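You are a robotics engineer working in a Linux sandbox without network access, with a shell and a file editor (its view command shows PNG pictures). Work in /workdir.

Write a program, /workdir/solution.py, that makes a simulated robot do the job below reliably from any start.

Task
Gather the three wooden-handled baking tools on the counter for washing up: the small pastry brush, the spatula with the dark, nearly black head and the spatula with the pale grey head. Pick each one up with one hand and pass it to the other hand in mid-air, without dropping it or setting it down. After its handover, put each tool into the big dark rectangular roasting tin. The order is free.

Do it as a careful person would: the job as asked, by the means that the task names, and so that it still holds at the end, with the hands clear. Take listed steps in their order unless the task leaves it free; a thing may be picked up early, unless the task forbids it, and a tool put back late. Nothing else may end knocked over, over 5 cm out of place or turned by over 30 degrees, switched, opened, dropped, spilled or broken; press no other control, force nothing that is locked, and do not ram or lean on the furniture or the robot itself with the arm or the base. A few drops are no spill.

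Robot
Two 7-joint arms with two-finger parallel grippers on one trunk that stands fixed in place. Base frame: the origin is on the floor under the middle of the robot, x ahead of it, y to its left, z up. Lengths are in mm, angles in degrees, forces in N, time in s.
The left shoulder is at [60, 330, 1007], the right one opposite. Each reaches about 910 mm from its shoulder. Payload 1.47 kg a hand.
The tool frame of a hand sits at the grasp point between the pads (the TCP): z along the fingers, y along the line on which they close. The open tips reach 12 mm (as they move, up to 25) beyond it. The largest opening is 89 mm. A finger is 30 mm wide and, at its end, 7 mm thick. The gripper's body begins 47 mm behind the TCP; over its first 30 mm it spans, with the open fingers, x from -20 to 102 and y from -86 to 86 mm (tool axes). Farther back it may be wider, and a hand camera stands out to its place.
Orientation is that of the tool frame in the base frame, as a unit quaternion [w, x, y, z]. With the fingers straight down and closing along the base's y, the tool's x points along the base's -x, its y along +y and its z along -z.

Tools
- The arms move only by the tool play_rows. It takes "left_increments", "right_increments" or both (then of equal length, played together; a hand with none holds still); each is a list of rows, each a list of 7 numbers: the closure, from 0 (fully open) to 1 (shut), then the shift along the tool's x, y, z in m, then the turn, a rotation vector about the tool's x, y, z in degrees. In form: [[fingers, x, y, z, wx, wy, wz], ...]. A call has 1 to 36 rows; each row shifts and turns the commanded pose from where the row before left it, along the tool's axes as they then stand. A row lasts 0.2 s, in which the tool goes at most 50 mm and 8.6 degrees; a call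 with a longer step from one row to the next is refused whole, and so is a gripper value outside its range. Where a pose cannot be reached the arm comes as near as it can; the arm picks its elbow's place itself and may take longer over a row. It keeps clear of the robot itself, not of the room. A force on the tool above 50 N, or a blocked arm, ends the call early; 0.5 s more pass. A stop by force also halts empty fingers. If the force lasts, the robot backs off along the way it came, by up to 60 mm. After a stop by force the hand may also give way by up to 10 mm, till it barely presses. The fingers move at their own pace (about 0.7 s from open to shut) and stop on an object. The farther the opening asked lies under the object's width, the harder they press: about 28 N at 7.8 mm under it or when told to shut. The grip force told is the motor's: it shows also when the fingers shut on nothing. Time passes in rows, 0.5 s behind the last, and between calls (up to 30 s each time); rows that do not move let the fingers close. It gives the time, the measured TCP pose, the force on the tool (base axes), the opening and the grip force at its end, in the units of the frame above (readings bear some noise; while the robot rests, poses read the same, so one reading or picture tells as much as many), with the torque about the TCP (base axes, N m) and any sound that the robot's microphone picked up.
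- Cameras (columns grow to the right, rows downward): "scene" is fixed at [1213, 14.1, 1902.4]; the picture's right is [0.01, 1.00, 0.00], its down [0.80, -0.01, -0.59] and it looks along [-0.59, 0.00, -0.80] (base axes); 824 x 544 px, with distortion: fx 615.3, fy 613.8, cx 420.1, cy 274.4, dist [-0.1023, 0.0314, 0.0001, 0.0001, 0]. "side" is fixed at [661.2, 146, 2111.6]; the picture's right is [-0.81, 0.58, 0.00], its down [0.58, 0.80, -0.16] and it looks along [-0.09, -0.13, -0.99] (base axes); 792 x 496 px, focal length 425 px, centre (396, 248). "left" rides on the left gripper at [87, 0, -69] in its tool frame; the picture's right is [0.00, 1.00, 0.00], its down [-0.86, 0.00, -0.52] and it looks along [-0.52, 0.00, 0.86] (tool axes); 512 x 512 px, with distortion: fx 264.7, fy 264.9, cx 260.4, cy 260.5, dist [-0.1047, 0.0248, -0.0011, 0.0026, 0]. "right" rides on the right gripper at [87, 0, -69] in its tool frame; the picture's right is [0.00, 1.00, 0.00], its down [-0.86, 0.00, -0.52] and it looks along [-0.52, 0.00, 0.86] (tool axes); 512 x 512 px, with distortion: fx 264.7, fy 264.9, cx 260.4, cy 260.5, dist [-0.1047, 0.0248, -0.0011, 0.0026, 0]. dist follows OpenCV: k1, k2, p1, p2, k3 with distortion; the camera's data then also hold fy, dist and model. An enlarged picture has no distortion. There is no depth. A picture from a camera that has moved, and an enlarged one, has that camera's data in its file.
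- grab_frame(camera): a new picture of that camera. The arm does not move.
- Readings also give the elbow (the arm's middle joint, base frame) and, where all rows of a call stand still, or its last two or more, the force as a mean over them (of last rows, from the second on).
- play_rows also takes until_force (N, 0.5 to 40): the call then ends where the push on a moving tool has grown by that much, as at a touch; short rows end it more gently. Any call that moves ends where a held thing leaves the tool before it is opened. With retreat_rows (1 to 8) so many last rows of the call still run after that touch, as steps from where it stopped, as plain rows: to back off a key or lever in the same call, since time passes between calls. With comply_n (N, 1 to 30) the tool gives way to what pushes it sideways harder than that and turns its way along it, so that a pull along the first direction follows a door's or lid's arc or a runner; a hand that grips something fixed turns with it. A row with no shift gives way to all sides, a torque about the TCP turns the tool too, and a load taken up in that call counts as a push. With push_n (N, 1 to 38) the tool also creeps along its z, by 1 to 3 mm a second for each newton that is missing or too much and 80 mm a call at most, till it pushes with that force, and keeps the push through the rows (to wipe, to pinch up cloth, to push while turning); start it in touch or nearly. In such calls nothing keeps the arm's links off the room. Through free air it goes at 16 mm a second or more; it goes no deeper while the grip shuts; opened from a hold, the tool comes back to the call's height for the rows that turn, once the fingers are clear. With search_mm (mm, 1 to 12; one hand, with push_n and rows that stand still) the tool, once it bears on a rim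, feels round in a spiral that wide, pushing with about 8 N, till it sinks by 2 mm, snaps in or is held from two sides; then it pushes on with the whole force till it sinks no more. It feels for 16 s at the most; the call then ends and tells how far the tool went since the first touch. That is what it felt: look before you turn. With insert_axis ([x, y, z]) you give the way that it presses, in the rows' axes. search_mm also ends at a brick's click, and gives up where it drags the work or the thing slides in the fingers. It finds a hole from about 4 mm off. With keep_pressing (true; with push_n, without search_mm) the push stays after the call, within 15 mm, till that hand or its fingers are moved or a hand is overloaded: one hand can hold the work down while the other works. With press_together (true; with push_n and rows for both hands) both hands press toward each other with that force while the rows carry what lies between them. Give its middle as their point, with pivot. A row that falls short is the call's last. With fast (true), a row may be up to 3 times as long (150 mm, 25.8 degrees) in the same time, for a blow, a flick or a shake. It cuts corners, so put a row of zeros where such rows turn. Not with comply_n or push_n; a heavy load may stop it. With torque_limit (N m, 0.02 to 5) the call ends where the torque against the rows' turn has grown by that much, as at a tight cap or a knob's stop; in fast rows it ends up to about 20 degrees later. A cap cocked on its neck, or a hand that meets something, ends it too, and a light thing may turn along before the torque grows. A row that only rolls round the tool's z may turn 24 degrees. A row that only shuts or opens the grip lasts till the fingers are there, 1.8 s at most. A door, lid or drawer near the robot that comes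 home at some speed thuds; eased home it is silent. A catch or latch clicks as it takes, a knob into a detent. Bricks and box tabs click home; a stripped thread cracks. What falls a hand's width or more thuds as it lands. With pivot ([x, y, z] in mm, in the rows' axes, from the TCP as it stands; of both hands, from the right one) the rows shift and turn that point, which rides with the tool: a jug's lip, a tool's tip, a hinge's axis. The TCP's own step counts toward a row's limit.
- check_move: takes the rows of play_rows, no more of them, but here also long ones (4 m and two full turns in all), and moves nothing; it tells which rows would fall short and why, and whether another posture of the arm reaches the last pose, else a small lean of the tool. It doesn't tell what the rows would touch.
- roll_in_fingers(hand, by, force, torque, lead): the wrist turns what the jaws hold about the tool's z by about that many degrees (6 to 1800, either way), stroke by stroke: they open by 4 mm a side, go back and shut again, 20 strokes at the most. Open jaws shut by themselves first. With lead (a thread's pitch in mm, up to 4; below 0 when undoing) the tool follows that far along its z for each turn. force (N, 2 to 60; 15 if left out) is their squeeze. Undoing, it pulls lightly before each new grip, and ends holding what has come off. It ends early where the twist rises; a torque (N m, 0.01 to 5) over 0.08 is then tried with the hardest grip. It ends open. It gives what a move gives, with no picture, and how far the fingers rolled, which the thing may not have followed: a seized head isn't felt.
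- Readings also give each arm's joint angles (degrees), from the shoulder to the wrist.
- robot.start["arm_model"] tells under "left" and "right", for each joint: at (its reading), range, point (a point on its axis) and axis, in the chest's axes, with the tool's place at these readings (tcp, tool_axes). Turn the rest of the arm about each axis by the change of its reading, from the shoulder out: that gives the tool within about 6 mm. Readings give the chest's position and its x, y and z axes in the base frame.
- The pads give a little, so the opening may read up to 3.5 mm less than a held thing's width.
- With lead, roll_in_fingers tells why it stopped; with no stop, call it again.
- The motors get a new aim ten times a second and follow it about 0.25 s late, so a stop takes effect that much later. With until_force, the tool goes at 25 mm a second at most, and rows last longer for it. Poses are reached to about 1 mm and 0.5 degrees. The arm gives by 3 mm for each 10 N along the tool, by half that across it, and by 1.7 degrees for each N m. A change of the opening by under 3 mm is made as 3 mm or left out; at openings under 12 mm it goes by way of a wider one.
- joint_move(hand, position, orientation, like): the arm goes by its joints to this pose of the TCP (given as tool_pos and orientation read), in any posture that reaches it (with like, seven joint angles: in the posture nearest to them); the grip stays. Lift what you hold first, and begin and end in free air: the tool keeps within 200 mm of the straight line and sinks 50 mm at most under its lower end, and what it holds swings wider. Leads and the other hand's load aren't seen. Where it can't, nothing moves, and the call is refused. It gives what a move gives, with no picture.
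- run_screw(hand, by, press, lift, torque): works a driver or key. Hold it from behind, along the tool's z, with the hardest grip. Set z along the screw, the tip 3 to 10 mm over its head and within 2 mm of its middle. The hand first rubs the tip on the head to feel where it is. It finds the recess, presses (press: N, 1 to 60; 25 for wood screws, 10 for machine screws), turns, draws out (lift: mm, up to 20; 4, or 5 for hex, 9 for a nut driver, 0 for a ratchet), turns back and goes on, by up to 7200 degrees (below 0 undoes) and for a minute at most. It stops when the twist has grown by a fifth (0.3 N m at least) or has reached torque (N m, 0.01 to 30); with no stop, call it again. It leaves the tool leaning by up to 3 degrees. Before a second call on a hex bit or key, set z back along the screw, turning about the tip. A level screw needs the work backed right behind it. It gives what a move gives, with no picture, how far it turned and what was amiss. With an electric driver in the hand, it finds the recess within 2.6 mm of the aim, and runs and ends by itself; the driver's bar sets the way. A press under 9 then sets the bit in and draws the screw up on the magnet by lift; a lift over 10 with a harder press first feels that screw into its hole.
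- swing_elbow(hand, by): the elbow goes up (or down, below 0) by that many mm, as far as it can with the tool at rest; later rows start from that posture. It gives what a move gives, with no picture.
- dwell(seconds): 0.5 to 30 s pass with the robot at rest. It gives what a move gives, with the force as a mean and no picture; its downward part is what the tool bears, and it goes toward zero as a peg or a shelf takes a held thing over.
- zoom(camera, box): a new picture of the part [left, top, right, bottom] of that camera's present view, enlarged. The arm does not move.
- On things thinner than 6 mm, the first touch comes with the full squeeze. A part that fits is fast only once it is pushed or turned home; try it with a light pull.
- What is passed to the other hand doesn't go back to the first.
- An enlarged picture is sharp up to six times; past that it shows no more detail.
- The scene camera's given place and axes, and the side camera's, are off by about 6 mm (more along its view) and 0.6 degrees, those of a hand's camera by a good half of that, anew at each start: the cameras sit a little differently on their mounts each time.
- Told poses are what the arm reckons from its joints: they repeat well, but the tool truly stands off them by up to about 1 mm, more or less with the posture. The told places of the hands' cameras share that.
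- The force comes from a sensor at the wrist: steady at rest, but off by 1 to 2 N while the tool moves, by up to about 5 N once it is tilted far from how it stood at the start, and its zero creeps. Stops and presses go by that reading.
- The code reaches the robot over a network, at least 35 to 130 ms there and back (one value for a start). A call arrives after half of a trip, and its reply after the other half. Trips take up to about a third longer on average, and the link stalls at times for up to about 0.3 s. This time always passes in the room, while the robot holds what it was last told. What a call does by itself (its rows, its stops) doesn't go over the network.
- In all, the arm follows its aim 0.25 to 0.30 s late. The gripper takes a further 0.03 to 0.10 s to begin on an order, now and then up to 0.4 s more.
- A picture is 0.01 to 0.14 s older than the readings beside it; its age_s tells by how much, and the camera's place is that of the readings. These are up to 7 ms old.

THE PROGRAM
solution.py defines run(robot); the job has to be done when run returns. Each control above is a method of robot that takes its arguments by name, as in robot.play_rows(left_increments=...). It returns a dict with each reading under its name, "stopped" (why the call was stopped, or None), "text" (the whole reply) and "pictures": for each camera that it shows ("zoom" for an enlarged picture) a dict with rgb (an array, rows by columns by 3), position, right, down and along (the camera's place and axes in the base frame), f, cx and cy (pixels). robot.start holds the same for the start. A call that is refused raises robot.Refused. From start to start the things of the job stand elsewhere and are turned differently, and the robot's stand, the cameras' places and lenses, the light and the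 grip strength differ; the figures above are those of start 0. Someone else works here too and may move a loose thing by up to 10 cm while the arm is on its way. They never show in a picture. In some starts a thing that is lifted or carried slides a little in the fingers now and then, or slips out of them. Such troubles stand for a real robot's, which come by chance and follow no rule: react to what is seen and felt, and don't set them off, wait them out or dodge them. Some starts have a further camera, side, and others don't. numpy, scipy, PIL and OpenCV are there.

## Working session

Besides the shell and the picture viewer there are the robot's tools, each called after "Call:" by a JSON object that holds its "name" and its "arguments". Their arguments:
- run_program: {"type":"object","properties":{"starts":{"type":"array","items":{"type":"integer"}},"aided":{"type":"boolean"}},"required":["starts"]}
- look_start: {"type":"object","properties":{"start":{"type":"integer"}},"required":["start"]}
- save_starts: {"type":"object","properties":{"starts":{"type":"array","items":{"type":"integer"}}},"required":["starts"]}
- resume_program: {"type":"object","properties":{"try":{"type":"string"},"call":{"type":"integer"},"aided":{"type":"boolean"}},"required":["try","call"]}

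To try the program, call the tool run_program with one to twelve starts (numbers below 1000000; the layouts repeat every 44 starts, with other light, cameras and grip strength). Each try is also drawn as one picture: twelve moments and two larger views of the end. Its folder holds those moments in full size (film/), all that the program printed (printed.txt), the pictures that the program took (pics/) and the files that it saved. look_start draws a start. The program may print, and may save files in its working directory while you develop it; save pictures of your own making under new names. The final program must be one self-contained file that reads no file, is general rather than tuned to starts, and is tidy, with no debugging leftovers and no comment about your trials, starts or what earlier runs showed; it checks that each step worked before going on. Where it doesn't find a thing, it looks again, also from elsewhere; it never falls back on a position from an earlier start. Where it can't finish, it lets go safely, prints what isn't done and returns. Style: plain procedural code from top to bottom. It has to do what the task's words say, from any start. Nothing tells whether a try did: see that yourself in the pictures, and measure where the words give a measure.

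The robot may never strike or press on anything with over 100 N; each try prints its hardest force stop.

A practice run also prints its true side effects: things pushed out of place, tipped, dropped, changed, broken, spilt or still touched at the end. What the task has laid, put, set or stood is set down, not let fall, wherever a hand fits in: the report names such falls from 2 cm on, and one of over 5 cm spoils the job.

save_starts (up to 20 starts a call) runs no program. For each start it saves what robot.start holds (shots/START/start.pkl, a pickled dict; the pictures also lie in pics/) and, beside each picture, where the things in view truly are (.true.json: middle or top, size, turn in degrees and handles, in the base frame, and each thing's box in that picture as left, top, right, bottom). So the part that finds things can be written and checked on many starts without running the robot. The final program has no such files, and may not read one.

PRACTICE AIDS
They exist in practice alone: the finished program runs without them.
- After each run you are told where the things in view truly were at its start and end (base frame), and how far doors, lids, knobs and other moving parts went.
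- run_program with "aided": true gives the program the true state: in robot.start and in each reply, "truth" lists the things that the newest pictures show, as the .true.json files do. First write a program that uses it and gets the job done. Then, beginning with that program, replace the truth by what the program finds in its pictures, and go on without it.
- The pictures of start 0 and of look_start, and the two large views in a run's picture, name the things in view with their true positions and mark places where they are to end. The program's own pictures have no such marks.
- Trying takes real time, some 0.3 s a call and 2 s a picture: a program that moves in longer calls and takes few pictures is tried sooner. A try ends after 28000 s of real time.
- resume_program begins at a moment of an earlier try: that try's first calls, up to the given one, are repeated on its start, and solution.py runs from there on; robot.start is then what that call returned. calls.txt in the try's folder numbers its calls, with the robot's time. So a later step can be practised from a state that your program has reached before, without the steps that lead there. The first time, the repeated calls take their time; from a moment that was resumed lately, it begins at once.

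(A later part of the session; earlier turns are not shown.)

View /workdir/viz/ov_0.png

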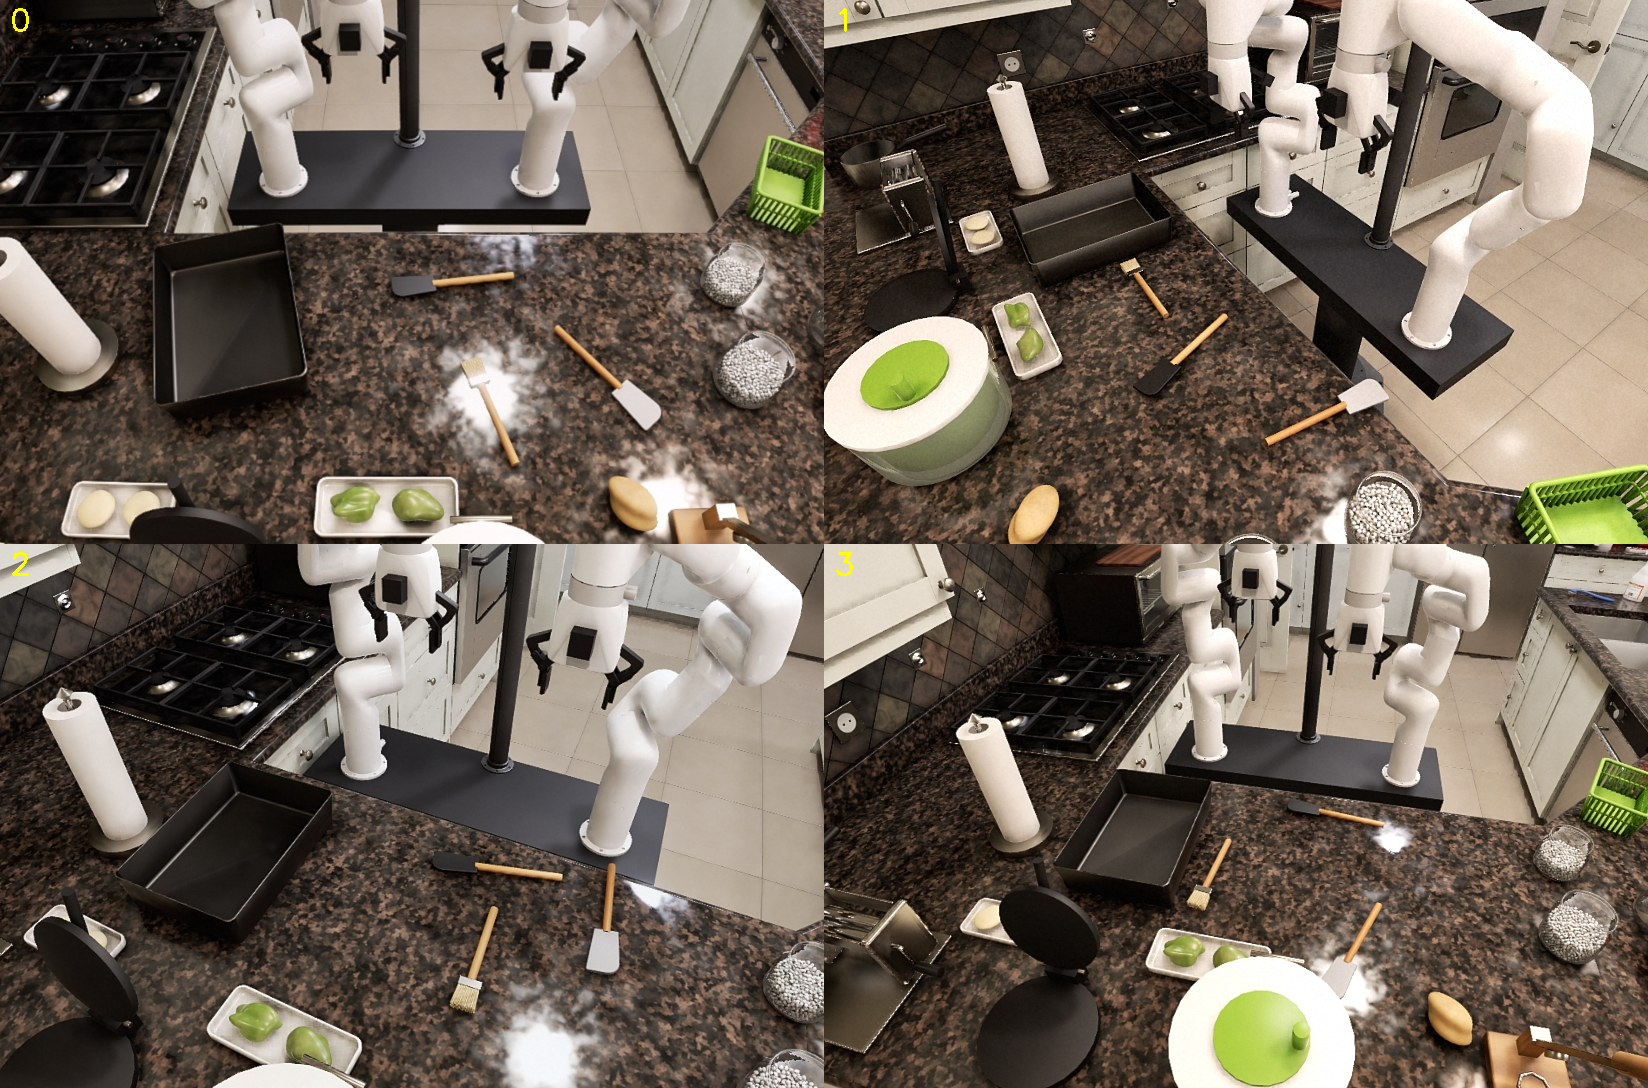

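View /workdir/viz/ov_4.png

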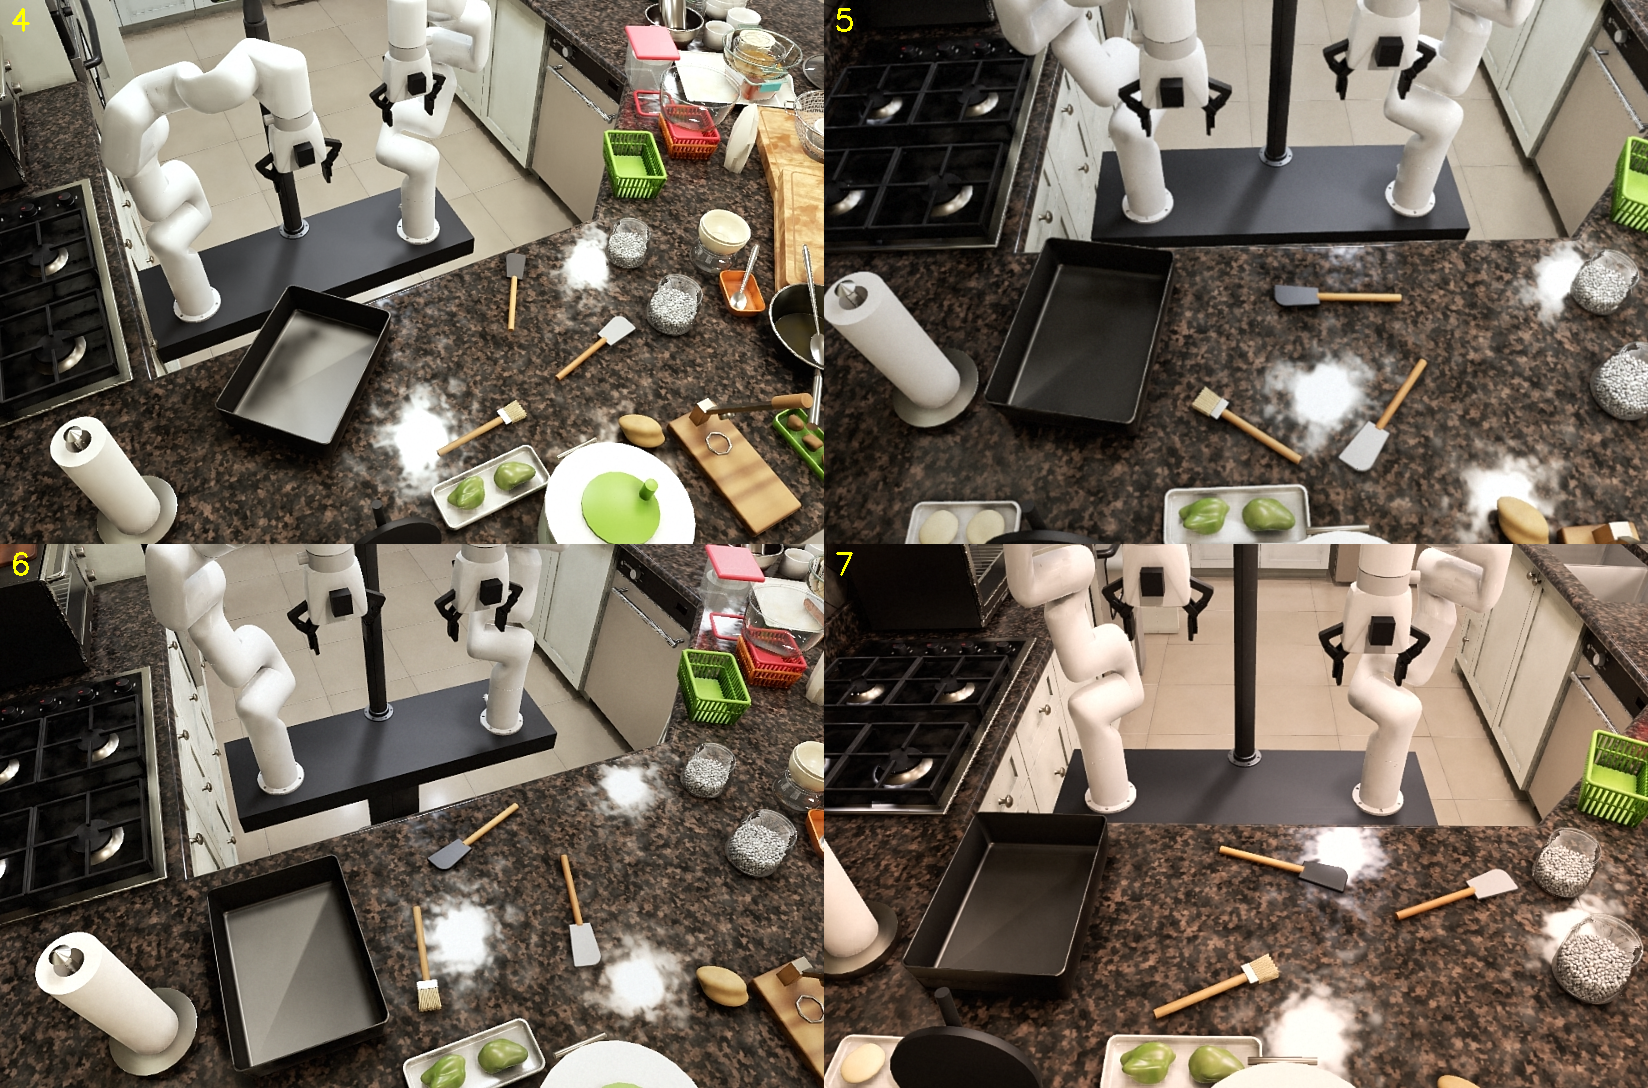

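View /workdir/viz/ov_8.png

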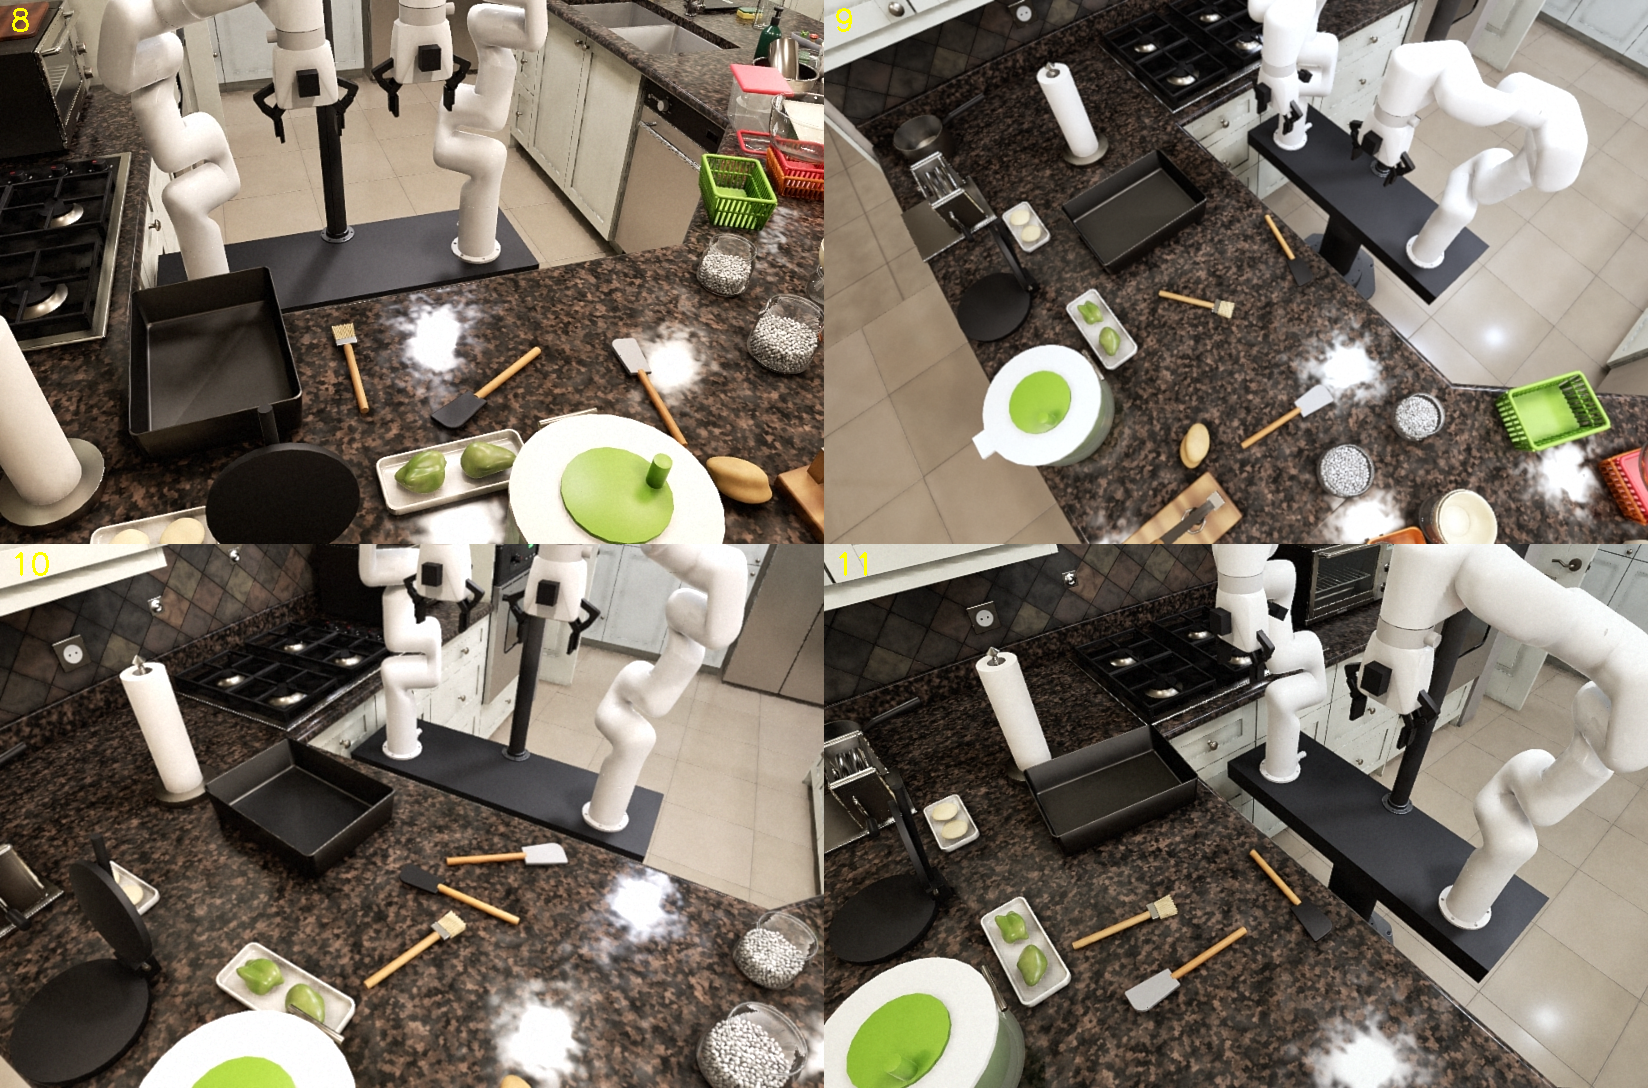

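View /workdir/viz/ov_12.png

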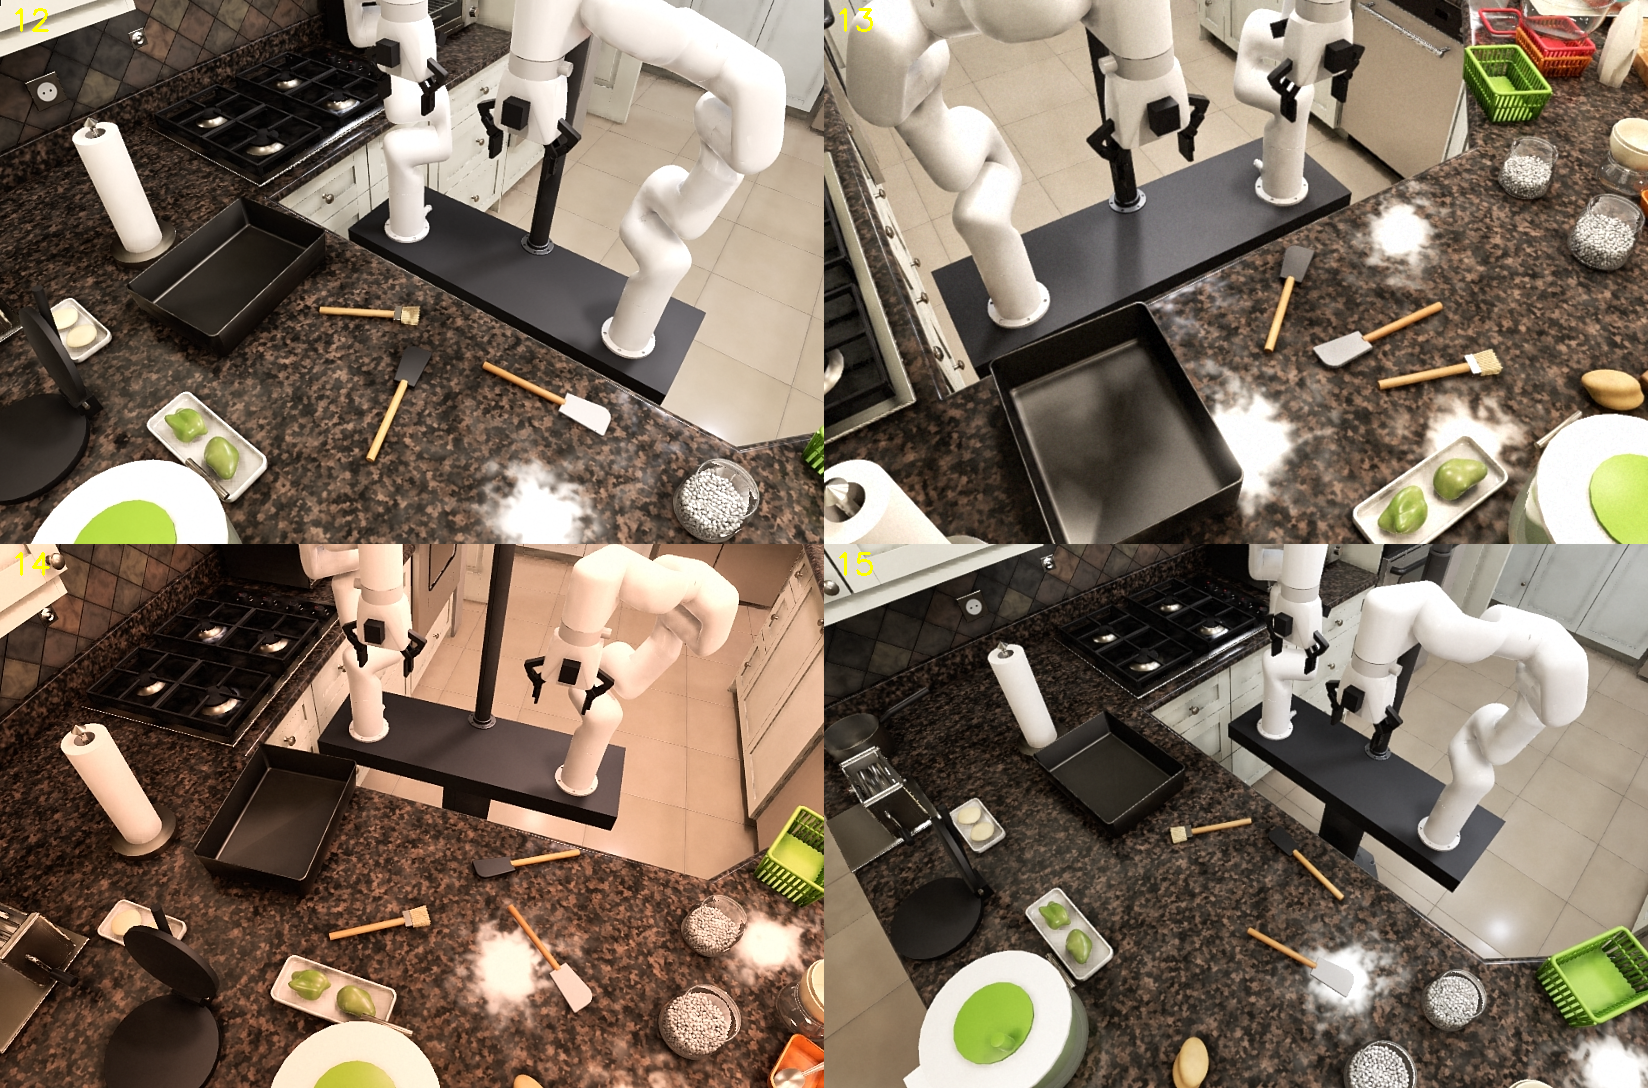

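View /workdir/viz/ov_16.png

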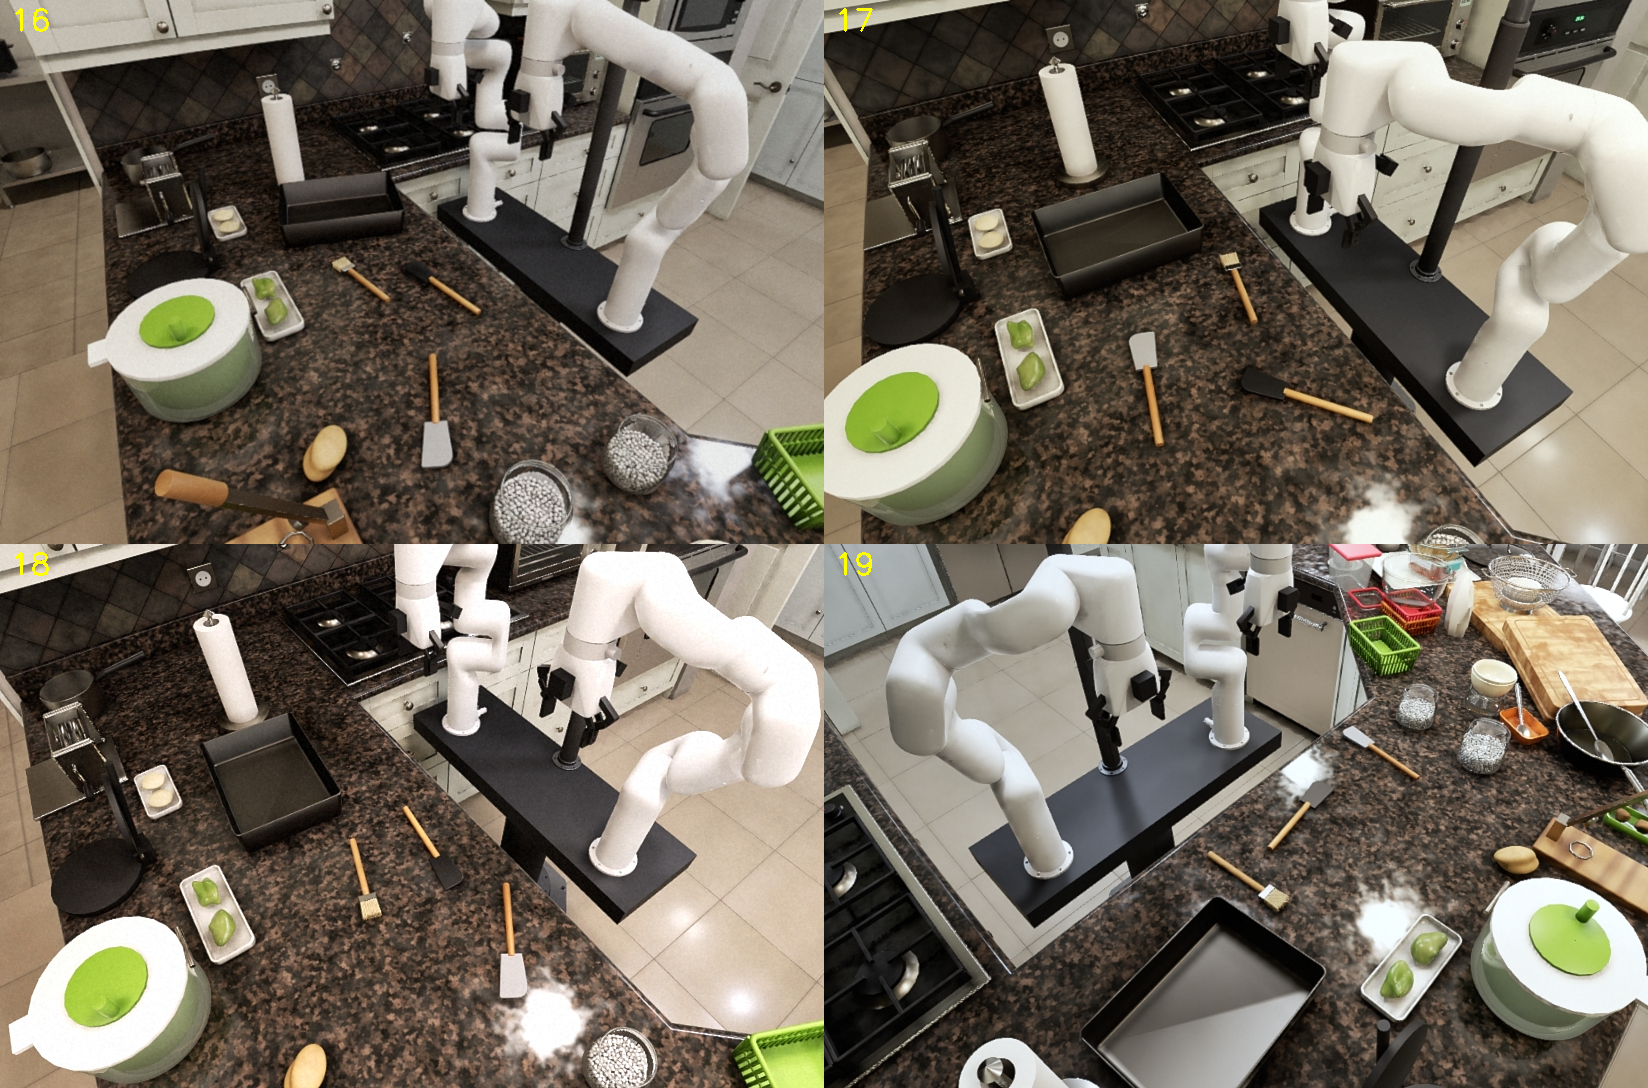

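```bash
cd /workdir; cat > dev/base.py <<'E'
import numpy as np, cv2, pickle, time, os
from scipy.spatial.transform import Rotation as Rot
def pose(s,h):
    w,x,y,z=s[h+'_orientation']
    return np.array(s[h+'_tool_pos'],float),Rot.from_quat([x,y,z,w]).as_matrix()
def quat(R):
    x,y,z,w=Rot.from_matrix(R).as_quat(); return [float(w),float(x),float(y),float(z)]
def down(yaw):
    x=np.array([np.cos(np.radians(yaw)),np.sin(np.radians(yaw)),0]); z=np.array([0,0,-1.])
    return np.column_stack([x,np.cross(z,x),z])
def rows_to(p0,R0,p1,R1,c,step=35,turn=7,n=None,w=None):
    if w is None: w=Rot.from_matrix(R0.T@R1).as_rotvec()
    if n is None: n=int(max(1,np.ceil(np.linalg.norm(p1-p0)/step),np.ceil(np.degrees(np.linalg.norm(w))/turn)))
    out=[];R=R0
    for i in range(n):
        out.append([float(c),*map(float,R.T@(p1-p0)/n/1000),*map(float,np.degrees(w)/n)])
        R=R@Rot.from_rotvec(w/n).as_matrix()
    return out
def go(robot,s,h,p,R,c,step=35,turn=7,**kw):
    rows=rows_to(*pose(s,h),np.array(p,float),R,c,step,turn)
    for i in range(0,len(rows),36):
        s=robot.play_rows(**{h+'_increments':rows[i:i+36]},**kw)
        if s['stopped']: break
    return s
def show(s,h,tag=''):
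    print(tag,'t',s['t'],h,s[h+'_tool_pos'],s[h+'_orientation'],'F',s[h+'_ft_force'],'T',s[h+'_ft_torque'],'w',s[h+'_gripper_width'],s[h+'_gripper_force'],'q',s[h+'_joint angles'],'el',s[h+'_elbow'],'STOP',s['stopped'])
def project(pic,P):
    d=np.atleast_2d(P)-pic['position']
    z=d@pic['along'];x=d@pic['right']/z;y=d@pic['down']/z
    k1,k2,p1,p2,k3=pic.get('dist',np.zeros(5)); r=x*x+y*y; g=1+k1*r+k2*r*r+k3*r**3
    return np.stack([pic['cx']+pic['f']*(x*g+2*p1*x*y+p2*(r+2*x*x)),pic['cy']+pic.get('fy',pic['f'])*(y*g+p1*(r+2*y*y)+2*p2*x*y)],-1)
E
cat dev/base.py > solution.py; cat >> solution.py <<'E'
def run(robot):
    s=robot.start
    print(os.getcwd(), [a for a in dir(robot) if not a.startswith('_')])
    print(s['truth'])
    t=time.time()
    s=go(robot,s,'left',[450,250,1150],down(90),0); print(time.time()-t, s.keys(), list(s['pictures'])); print(s['text'])
    s=go(robot,s,'right',[400,-300,1250],down(90),0); show(s,'right')
    s=go(robot,s,'left',[570,260,1000],down(0),0); show(s,'left')
    for c in (0,0.25,0.5,0.65,0.8,1.0):
        p,R=pose(s,'left')
        s=go(robot,s,'left',[570,260,950],down(0),c)
        s=robot.play_rows(left_increments=[[c,0,0,0,0,0,0]]*3); show(s,'left',f'c={c}')
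        s=go(robot,s,'left',[570,260,920],down(0),c,step=1.5,until_force=3); show(s,'left','touch')
        if c==0: print(s['text'])
        s=go(robot,s,'left',[570,260,955],down(0),c)
    s=go(robot,s,'left',[570,260,1100],down(0),0)
    # side views of the gripper
    s=go(robot,s,'left',[520,60,1150],down(90),0); show(s,'left')
    Rr=np.column_stack([[0,0,1],[1,0,0],[0,1,0]]).astype(float)@Rot.from_euler('y',31.3,degrees=True).as_matrix()
    print(robot.check_move(right_increments=rows_to(*pose(s,'right'),np.array([520,-200,1200.]),Rr,0,n=1))['text'])
    g=robot.grab_frame(camera='scene'); print(g.keys(), g['text'])
    for t_ in robot.start['truth']:
        b=project(g['pictures']['scene'],t_['centre'])[0]
        if 'roaster' in t_['name']: continue
        z=robot.zoom(camera='scene',box=[int(b[0]-70),int(b[1]-60),int(b[0]+70),int(b[1]+60)])
        print({k:(v.shape if k=='rgb' else v) for k,v in z['pictures']['zoom'].items()}, z['text'])
    s=go(robot,s,'left',[512,120,1030],down(-83),0); show(s,'left')
    robot.grab_frame(camera='left')
    z=robot.zoom(camera='left',box=[156,0,356,200]);print({k:(v.shape if k=='rgb' else v) for k,v in z['pictures']['zoom'].items()}, z['text'])
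    s=go(robot,s,'left',[512,120,1030],down(-83),0.6); show(s,'left')
    s=go(robot,s,'left',[512,120,945],down(-83),0.6); show(s,'left')
    s=go(robot,s,'left',[512,120,925],down(-83),0.6,step=1.5,until_force=3); show(s,'left','touch')
    robot.grab_frame(camera='left')
    p,R=pose(s,'left')
    s=go(robot,s,'left',p+[0,0,3],R,0.6); show(s,'left')
    s=robot.play_rows(left_increments=[[1,0,0,0,0,0,0]]*3); show(s,'left','closed')
    robot.grab_frame(camera='left')
    s=go(robot,s,'left',p+[0,0,100],R,1); show(s,'left','lifted')
    s=robot.dwell(seconds=1); show(s,'left','dwell')
    g=robot.grab_frame(camera='left'); print(g.get('truth'))
    g=robot.grab_frame(camera='scene'); print(g.get('truth'))
    s=go(robot,s,'left',p+[0,0,3],R,1); show(s,'left')
    s=robot.play_rows(left_increments=[[0.6,0,0,0,0,0,0]]*3); show(s,'left','open')
    s=go(robot,s,'left',p+[0,0,150],R,0.6); show(s,'left')
E
```

```text
(no output)
```

Call:
{"name": "run_program", "arguments": {"starts": [0], "aided": true}}

```text
start 0: the program ran to its end; ended at 295 s after 81 calls; force stops 0; side effects: none; picture: runs/002_start0/film.png
truly, at the start (base frame, mm): pastry brush middle [784.0, 144.0, 923.0], turned -161.0 degrees; turkey roaster middle [618.0, -323.0, 955.0], turned 14.0 degrees; spatula middle [516.0, 88.0, 922.0], turned -83.0 degrees; spatula middle [716.0, 349.0, 922.0], turned 38.0 degrees
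truly, at the end (base frame, mm): pastry brush middle [784.0, 144.0, 923.0], turned -161.0 degrees; turkey roaster middle [618.0, -323.0, 955.0], turned 14.0 degrees; spatula middle [516.0, 88.0, 922.0], turned -83.0 degrees; spatula middle [716.0, 349.0, 922.0], turned 38.0 degrees; paper towel roll middle [685.0, -598.0, 1077.0], turned 180.0 degrees
truly, parts that move: cutlery cabinet top drawer slides from 0 (shut) to 450 (open) mm: 0 at the start, 0 to 0 on the way, 0 at the end; food box cabinet drawer slides from 0 (shut) to 450 (open) mm: 0 at the start, 0 to 0 on the way, 0 at the end
, -81.2, 130.7, -11.4] el [338.0, 406.0, 1083.1] STOP None
[{'name': 'pastry brush', 'centre': [784.0, 144.0, 923.0], 'size': [200.0, 38.0, 16.0], 'yaw': -161.0, 'tilt': 0, 'foot_top_z': [914.0, 931.0]}, {'name': 'turkey roaster', 'centre': [618.0, -323.0, 955.0], 'size': [340.0, 250.0, 80.0], 'yaw': 14.0, 'tilt': 0, 'foot_top_z': [915.0, 995.0]}, {'name': 'spatula', 'centre': [516.0, 88.0, 922.0], 'size': [240.0, 52.0, 14.0], 'yaw': -83.0, 'tilt': 6, 'foot_top_z': [912.0, 932.0]}, {'name': 'spatula', 'centre': [716.0, 349.0, 922.0], 'size': [240.0, 52.0, 14.0], 'yaw': 38.0, 'tilt': 6, 'foot_top_z': [912.0, 932.0]}, {'name': 'cutlery cabinet top drawer', 'centre': [633.0, 320.0, 760.0], 'handles': [[392.0, 320.0, 786.0]], 'moves': 'slides', 'axis': [-1.0, 0.0, 0.0], 'now': 0.0, 'shut_open': [0.0, 450.0]}, {'name': 'paper towel roll', 'centre': [685.0, -598.0, 1077.0], 'size': [86.0, 82.0, 280.0], 'yaw': 180.0, 'tilt': 0, 'foot_top_z': [937.0, 1217.0]}]
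[{'name': 'pastry brush', 'centre': [784.0, 144.0, 923.0], 'size': [200.0, 38.0, 16.0], 'yaw': -161.0, 'tilt': 0, 'foot_top_z': [914.0, 931.0]}, {'name': 'turkey roaster', 'centre': [618.0, -323.0, 955.0], 'size': [340.0, 250.0, 80.0], 'yaw': 14.0, 'tilt': 0, 'foot_top_z': [915.0, 995.0]}, {'name': 'spatula', 'centre': [516.0, 88.0, 922.0], 'size': [240.0, 52.0, 14.0], 'yaw': -83.0, 'tilt': 6, 'foot_top_z': [912.0, 932.0]}, {'name': 'spatula', 'centre': [716.0, 349.0, 922.0], 'size': [240.0, 52.0, 14.0], 'yaw': 38.0, 'tilt': 6, 'foot_top_z': [912.0, 932.0]}, {'name': 'cutlery cabinet top drawer', 'centre': [633.0, 320.0, 760.0], 'handles': [[392.0, 320.0, 786.0]], 'moves': 'slides', 'axis': [-1.0, 0.0, 0.0], 'now': 0.0, 'shut_open': [0.0, 450.0]}, {'name': 'paper towel roll', 'centre': [685.0, -598.0, 1077.0], 'size': [86.0, 82.0, 280.0], 'yaw': 180.0, 'tilt': 0, 'foot_top_z': [937.0, 1217.0]}]
 t 292.1 left [513.0, 118.5, 975.9] [-0.006, 0.747, -0.665, 0.006] F [-0.3, 0.1, 0.2] T [-0.02, -0.05, 0.0] w 0.0 20.9 q [151.0, -93.8, -54.4, 103.0, -86.6, 125.2, -9.8] el [338.1, 434.9, 1018.1] STOP None
open t 293.7 left [513.1, 118.7, 975.4] [-0.006, 0.747, -0.665, 0.006] F [-0.1, 0.0, -0.2] T [0.0, -0.01, 0.0] w 36.0 0.1 q [150.9, -93.8, -54.4, 103.1, -86.6, 125.2, -9.8] el [338.0, 436.0, 1017.9] STOP None
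 t 295.3 left [511.8, 119.0, 1122.1] [-0.004, 0.747, -0.665, 0.007] F [-0.2, 0.4, -0.3] T [-0.07, -0.04, -0.01] w 36.0 0.1 q [160.0, -74.6, -47.1, 79.5, -79.8, 133.5, -13.9] el [329.9, 386.9, 1119.2] STOP None
```

```bash
cd /workdir; ls runs/002_start0 runs/002_start0/*/; grep -v "^\[{'name" runs/002_start0/printed.txt | cut -c1-420; head -30 runs/002_start0/calls.txt | cut -c1-200
```

```text
runs/002_start0:
calls.txt
film
film.png
pics
printed.txt
solution.py

runs/002_start0/film/:
00_0s.png
01_25s.png
02_48s.png
03_62s.png
04_85s.png
05_106s.png
06_130s.png
07_166s.png
08_210s.png
09_238s.png
10_274s.png
11_295s.png

runs/002_start0/pics/:
000_left.json
000_left.png
000_right.json
000_right.png
000_scene.json
000_scene.png
000_side.json
000_side.png
088_scene.json
088_scene.png
089_zoom.json
089_zoom.png
090_zoom.json
090_zoom.png
091_zoom.json
091_zoom.png
093_left.json
093_left.png
094_zoom.json
094_zoom.png
098_left.json
098_left.png
101_left.json
101_left.png
105_left.json
105_left.png
106_scene.json
106_scene.png
/workdir/runs/002_start0 ['Refused', 'start']
4.559315204620361 dict_keys(['stopped', 'text', 't', 'left_tool_pos', 'left_orientation', 'left_ft_force', 'left_ft_torque', 'left_gripper_width', 'left_gripper_force', 'left_joint angles', 'left_elbow', 'left hand out of reach, approached as far as the arm can', 'right_tool_pos', 'right_orientation', 'right_ft_force', 'right_ft_torque', 'right_gripper_width', 'right_gripper_force', 'right_joint angles', 'right_elbow
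t: 3.2
left_tool_pos: [432.3, 243.7, 1162.4]
left_orientation: [0.001, 0.619, 0.785, -0.001]
left_ft_force: [0.1, -0.1, -0.1]
left_ft_torque: [0.01, 0.01, 0.0]
left_gripper_width: 88.8
left_gripper_force: 0.0
left_joint angles: [155.6, -83.4, -23.6, 90.4, -73.1, 155.3, -175.3]
left_elbow: [328.9, 429.0, 1088.1]
left hand out of reach, approached as far as the arm can: row 12 (row 12: the arm would meet the robot's body; short by 11.0 mm and 6.0 degrees)
right_tool_pos: [308.4, -86.2, 1251.4]
right_orientation: [-0.001, 0.001, 1.0, 0.0]
right_ft_force: [0.1, -0.4, 0.0]
right_ft_torque: [0.05, 0.01, 0.01]
right_gripper_width: 88.8
right_gripper_force: 0.0
right_joint angles: [39.7, -14.0, 3.6, 83.1, 1.0, 111.0, -136.5]
right_elbow: [42.0, -339.9, 1304.0]
left joints allow a turn about the tool's z of: [0.0, -360.0]
chest position: [0.0, -0.1, 1007.1]
chest axes: [[1.0, -0.0001, 0.0], [0.0001, 1.0, 0.0], [0.0, 0.0, 1.0]]
 t 6.4 right [400.6, -300.1, 1250.8] [-0.001, 0.706, 0.708, 0.001] F [-0.1, 0.2, -0.3] T [-0.05, -0.02, 0.01] w 88.8 0.0 q [16.8, -15.5, -8.7, 84.5, -2.3, 110.8, -82.5] el [35.0, -346.1, 1303.0] STOP None
 t 7.3 left [432.2, 244.1, 1162.6] [0.001, 0.619, 0.785, -0.001] F [0.1, -0.3, 0.0] T [0.05, 0.02, 0.0] w 88.8 0.1 q [155.6, -83.4, -23.6, 90.4, -73.1, 155.3, -175.3] el [329.0, 429.1, 1089.1] STOP None
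c=0 t 9.3 left [432.2, 244.1, 1162.6] [0.001, 0.619, 0.785, -0.001] F [0.3, -0.2, 0.2] T [0.02, 0.04, 0.0] w 88.8 0.0 q [155.6, -83.4, -23.6, 90.4, -73.1, 155.3, -175.3] el [329.0, 429.1, 1089.1] STOP None
touch t 50.5 left [432.2, 244.0, 1161.9] [0.001, 0.623, 0.783, -0.001] F [0.0, 0.2, -0.3] T [-0.03, -0.01, 0.0] w 88.8 0.0 q [156.4, -83.9, -22.9, 90.5, -73.6, 156.1, -175.3] el [329.9, 425.8, 1086.0] STOP None
t: 50.5
left_tool_pos: [432.2, 244.0, 1161.9]
left_orientation: [0.001, 0.623, 0.783, -0.001]
left_ft_force: [0.0, 0.2, -0.3]
left_ft_torque: [-0.03, -0.01, 0.0]
left_gripper_width: 88.8
left_gripper_force: 0.0
left_joint angles: [156.4, -83.9, -22.9, 90.5, -73.6, 156.1, -175.3]
left_elbow: [329.9, 425.8, 1086.0]
right_tool_pos: [400.6, -300.0, 1250.4]
right_orientation: [-0.001, 0.706, 0.708, 0.001]
right_ft_force: [0.0, 0.2, 0.0]
right_ft_torque: [-0.03, 0.0, 0.0]
right_gripper_width: 88.8
right_gripper_force: 0.1
right_joint angles: [16.8, -15.6, -8.6, 84.6, -2.4, 110.8, -82.6]
right_elbow: [35.0, -346.1, 1303.0]
left joints allow a turn about the tool's z of: [0.0, -360.0]
chest position: [0.0, -0.1, 1007.1]
chest axes: [[1.0, 0.0, 0.0], [0.0, 1.0, 0.0], [0.0, 0.0, 1.0]]
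c=0.25 t 54.0 left [432.2, 244.0, 1161.9] [0.001, 0.623, 0.783, -0.001] F [0.0, -0.1, 0.0] T [0.02, -0.01, 0.0] w 66.8 0.1 q [156.4, -83.9, -22.9, 90.5, -73.6, 156.1, -175.3] el [329.9, 425.8, 1086.0] STOP None
touch t 95.0 left [432.2, 244.0, 1161.9] [0.001, 0.623, 0.783, -0.001] F [-0.1, 0.1, -0.2] T [-0.01, -0.02, 0.0] w 66.8 0.0 q [156.4, -83.9, -22.9, 90.5, -73.6, 156.1, -175.3] el [329.9, 425.8, 1086.0] STOP None
c=0.5 t 98.5 left [432.2, 244.0, 1161.9] [0.001, 0.623, 0.783, -0.001] F [-0.1, 0.2, -0.4] T [-0.02, -0.03, 0.0] w 44.8 0.0 q [156.4, -83.9, -22.9, 90.5, -73.6, 156.1, -175.3] el [329.9, 425.8, 1086.0] STOP None
touch t 139.5 left [432.2, 244.0, 1161.9] [0.001, 0.623, 0.783, -0.001] F [-0.3, 0.3, 0.1] T [-0.04, -0.05, 0.0] w 44.8 0.1 q [156.4, -83.9, -22.9, 90.5, -73.6, 156.1, -175.3] el [329.9, 425.8, 1086.0] STOP None
c=0.65 t 142.4 left [432.2, 244.0, 1161.9] [0.001, 0.623, 0.783, -0.001] F [-0.4, 0.2, 0.2] T [-0.04, -0.07, 0.0] w 30.8 0.0 q [156.4, -83.9, -22.9, 90.5, -73.6, 156.1, -175.3] el [329.9, 425.8, 1086.0] STOP None
touch t 183.4 left [432.2, 244.0, 1161.9] [0.001, 0.623, 0.783, -0.001] F [-0.4, -0.2, 0.1] T [0.03, -0.06, 0.0] w 30.8 0.1 q [156.4, -83.9, -22.9, 90.5, -73.6, 156.1, -175.3] el [329.9, 425.8, 1086.0] STOP None
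c=0.8 t 186.3 left [432.2, 244.1, 1161.9] [0.001, 0.623, 0.783, -0.001] F [-0.3, 0.0, -0.2] T [0.0, -0.05, 0.0] w 18.0 0.1 q [156.4, -83.9, -22.9, 90.5, -73.6, 156.1, -175.3] el [329.9, 425.8, 1086.0] STOP None
touch t 227.3 left [432.2, 244.0, 1161.9] [0.001, 0.623, 0.783, -0.001] F [-0.2, -0.1, 0.1] T [0.01, -0.03, 0.0] w 18.0 0.1 q [156.4, -83.9, -22.9, 90.5, -73.6, 156.1, -175.3] el [329.9, 425.8, 1086.0] STOP None
c=1.0 t 230.2 left [432.2, 244.1, 1161.9] [0.001, 0.623, 0.783, -0.001] F [-0.3, 0.1, 0.0] T [-0.01, -0.04, -0.01] w 0.0 22.7 q [156.4, -83.9, -22.9, 90.5, -73.6, 156.1, -175.3] el [329.9, 425.8, 1086.0] STOP None
touch t 271.2 left [432.2, 244.0, 1161.9] [0.001, 0.623, 0.783, -0.001] F [-0.3, 0.3, 0.1] T [-0.04, -0.04, -0.01] w 0.0 22.8 q [156.4, -83.9, -22.9, 90.5, -73.6, 156.1, -175.3] el [329.9, 425.8, 1086.0] STOP None
 t 274.3 left [432.2, 244.0, 1161.9] [0.001, 0.623, 0.783, -0.001] F [-0.2, 0.2, 0.1] T [-0.02, -0.03, -0.01] w 88.8 0.0 q [156.4, -83.9, -22.9, 90.5, -73.6, 156.1, -175.3] el [329.9, 425.8, 1086.0] STOP None
every row is in reach
dict_keys(['stopped', 'text', 'taken', 'truth', 'pictures']) taken
{'position': array([1213. ,   14.1, 1902.4]), 'right': array([0.0067, 1.    , 0.    ]), 'down': array([ 0.804 , -0.0054, -0.5945]), 'along': array([-0.5945,  0.004 , -0.8041]), 'f': 2709.5, 'cx': 81.5, 'cy': -343.3, 'age_s': 0.029, 'rgb': (543, 824, 3)} 4.40 times; it has an f, cx and cy of its own
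{'position': array([1213. ,   14.1, 1902.4]), 'right': array([0.0067, 1.    , 0.    ]), 'down': array([ 0.804 , -0.0054, -0.5945]), 'along': array([-0.5945,  0.004 , -0.8041]), 'f': 2765.8, 'cx': 254.0, 'cy': 223.3, 'age_s': 0.042, 'rgb': (543, 824, 3)} 4.50 times; it has an f, cx and cy of its own
{'position': array([1213. ,   14.1, 1902.4]), 'right': array([0.0067, 1.    , 0.    ]), 'down': array([ 0.804 , -0.0054, -0.5945]), 'along': array([-0.5945,  0.004 , -0.8041]), 'f': 2694.4, 'cx': -412.2, 'cy': -179.0, 'age_s': 0.032, 'rgb': (543, 824, 3)} 4.38 times; it has an f, cx and cy of its own
 t 280.3 left [512.4, 120.4, 1028.8] [-0.003, 0.748, -0.663, -0.001] F [-0.9, -0.5, -0.1] T [0.05, -0.12, 0.0] w 88.8 0.0 q [153.9, -86.6, -51.5, 95.0, -82.0, 128.1, -10.3] el [338.9, 421.1, 1057.0] STOP None
{'position': array([ 523.5,   34.5, 1097.1]), 'right': array([-9.924e-01, -1.227e-01, -5.000e-04]), 'down': array([-0.1052,  0.8492,  0.5175]), 'along': array([-0.0631,  0.5137, -0.8556]), 'f': 596.7, 'cx': 270.0, 'cy': 648.8, 'age_s': 0.029, 'rgb': (512, 512, 3)} 2.25 times; it has an f, cx and cy of its own
 t 281.9 left [512.9, 120.7, 1029.9] [0.0, 0.749, -0.663, 0.0] F [-0.2, 0.0, 0.1] T [0.0, -0.03, 0.0] w 35.2 0.1 q [153.8, -86.6, -51.3, 94.9, -81.8, 128.1, -10.3] el [338.9, 421.1, 1057.0] STOP None
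 t 283.1 left [511.6, 118.5, 974.5] [-0.001, 0.749, -0.663, 0.001] F [-0.1, 0.2, 0.3] T [-0.03, -0.03, -0.01] w 35.2 0.2 q [151.2, -94.1, -54.3, 102.6, -86.2, 125.6, -9.4] el [339.2, 434.1, 1016.9] STOP stopped in row 3 (left hand): the arm was blocked (forearm on something outside); the commanded pose is now the measured one
touch t 285.2 left [512.6, 118.7, 972.5] [-0.006, 0.747, -0.665, 0.007] F [-0.2, -0.2, 0.0] T [0.03, -0.05, 0.0] w 35.2 0.0 q [150.6, -93.9, -54.9, 103.5, -86.4, 124.7, -9.6] el [337.0, 437.1, 1016.9] STOP stopped in row 8 (left hand): the arm was blocked (forearm on something outside); the commanded pose is now the measured one
 t 286.1 left [512.1, 117.9, 974.9] [-0.005, 0.747, -0.665, 0.007] F [-0.1, -0.2, -0.1] T [0.02, -0.02, -0.01] w 35.2 0.1 q [150.7, -93.6, -54.8, 103.3, -86.2, 124.7, -9.6] el [337.9, 436.9, 1019.0] STOP None
closed t 287.8 left [512.0, 117.9, 976.0] [-0.005, 0.747, -0.665, 0.007] F [-0.5, 0.0, 0.1] T [0.0, -0.08, 0.0] w 0.0 20.4 q [150.8, -93.4, -54.7, 103.1, -86.1, 124.8, -9.6] el [338.0, 435.8, 1019.7] STOP None
lifted t 289.1 left [512.6, 117.9, 1072.1] [-0.005, 0.747, -0.665, 0.006] F [-0.2, -0.1, -0.3] T [0.02, -0.04, 0.0] w 0.0 20.1 q [156.9, -81.8, -48.6, 88.9, -81.2, 130.7, -11.5] el [338.0, 406.0, 1083.1] STOP None
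dwell t 290.7 left [512.5, 117.9, 1072.0] [-0.006, 0.747, -0.665, 0.006] F [-0.8, 0.0, -0.4] T [0.0, -0.12, -0.01] w 0.0 20.7 q [156.9, -81.8, -48.6, 89.0, -81.2, 130.7, -11.4] el [338.0, 406.0, 1083.1] STOP None
 t 292.1 left [513.0, 118.5, 975.9] [-0.006, 0.747, -0.665, 0.006] F [-0.3, 0.1, 0.2] T [-0.02, -0.05, 0.0] w 0.0 20.9 q [151.0, -93.8, -54.4, 103.0, -86.6, 125.2, -9.8] el [338.1, 434.9, 1018.1] STOP None
open t 293.7 left [513.1, 118.7, 975.4] [-0.006, 0.747, -0.665, 0.006] F [-0.1, 0.0, -0.2] T [0.0, -0.01, 0.0] w 36.0 0.1 q [150.9, -93.8, -54.4, 103.1, -86.6, 125.2, -9.8] el [338.0, 436.0, 1017.9] STOP None
 t 295.3 left [511.8, 119.0, 1122.1] [-0.004, 0.747, -0.665, 0.007] F [-0.2, 0.4, -0.3] T [-0.07, -0.04, -0.01] w 36.0 0.1 q [160.0, -74.6, -47.1, 79.5, -79.8, 133.5, -13.9] el [329.9, 386.9, 1119.2] STOP None
1 3.2 s play_rows
2 6.4 s play_rows
3 7.3 s play_rows
4 8.1 s play_rows
5 9.3 s play_rows
6 17.2 s play_rows
7 25.0 s play_rows
8 32.8 s play_rows
9 40.7 s play_rows
10 48.5 s play_rows
11 50.5 s play_rows
12 51.4 s play_rows
13 52.8 s play_rows
14 54.0 s play_rows
15 61.8 s play_rows
16 69.7 s play_rows
17 77.5 s play_rows
18 85.3 s play_rows
19 93.2 s play_rows
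20 95.0 s play_rows
21 95.8 s play_rows
22 97.2 s play_rows
23 98.5 s play_rows
24 106.3 s play_rows
25 114.1 s play_rows
26 122.0 s play_rows
27 129.8 s play_rows
28 137.6 s play_rows
29 139.5 s play_rows
30 140.3 s play_rows
```

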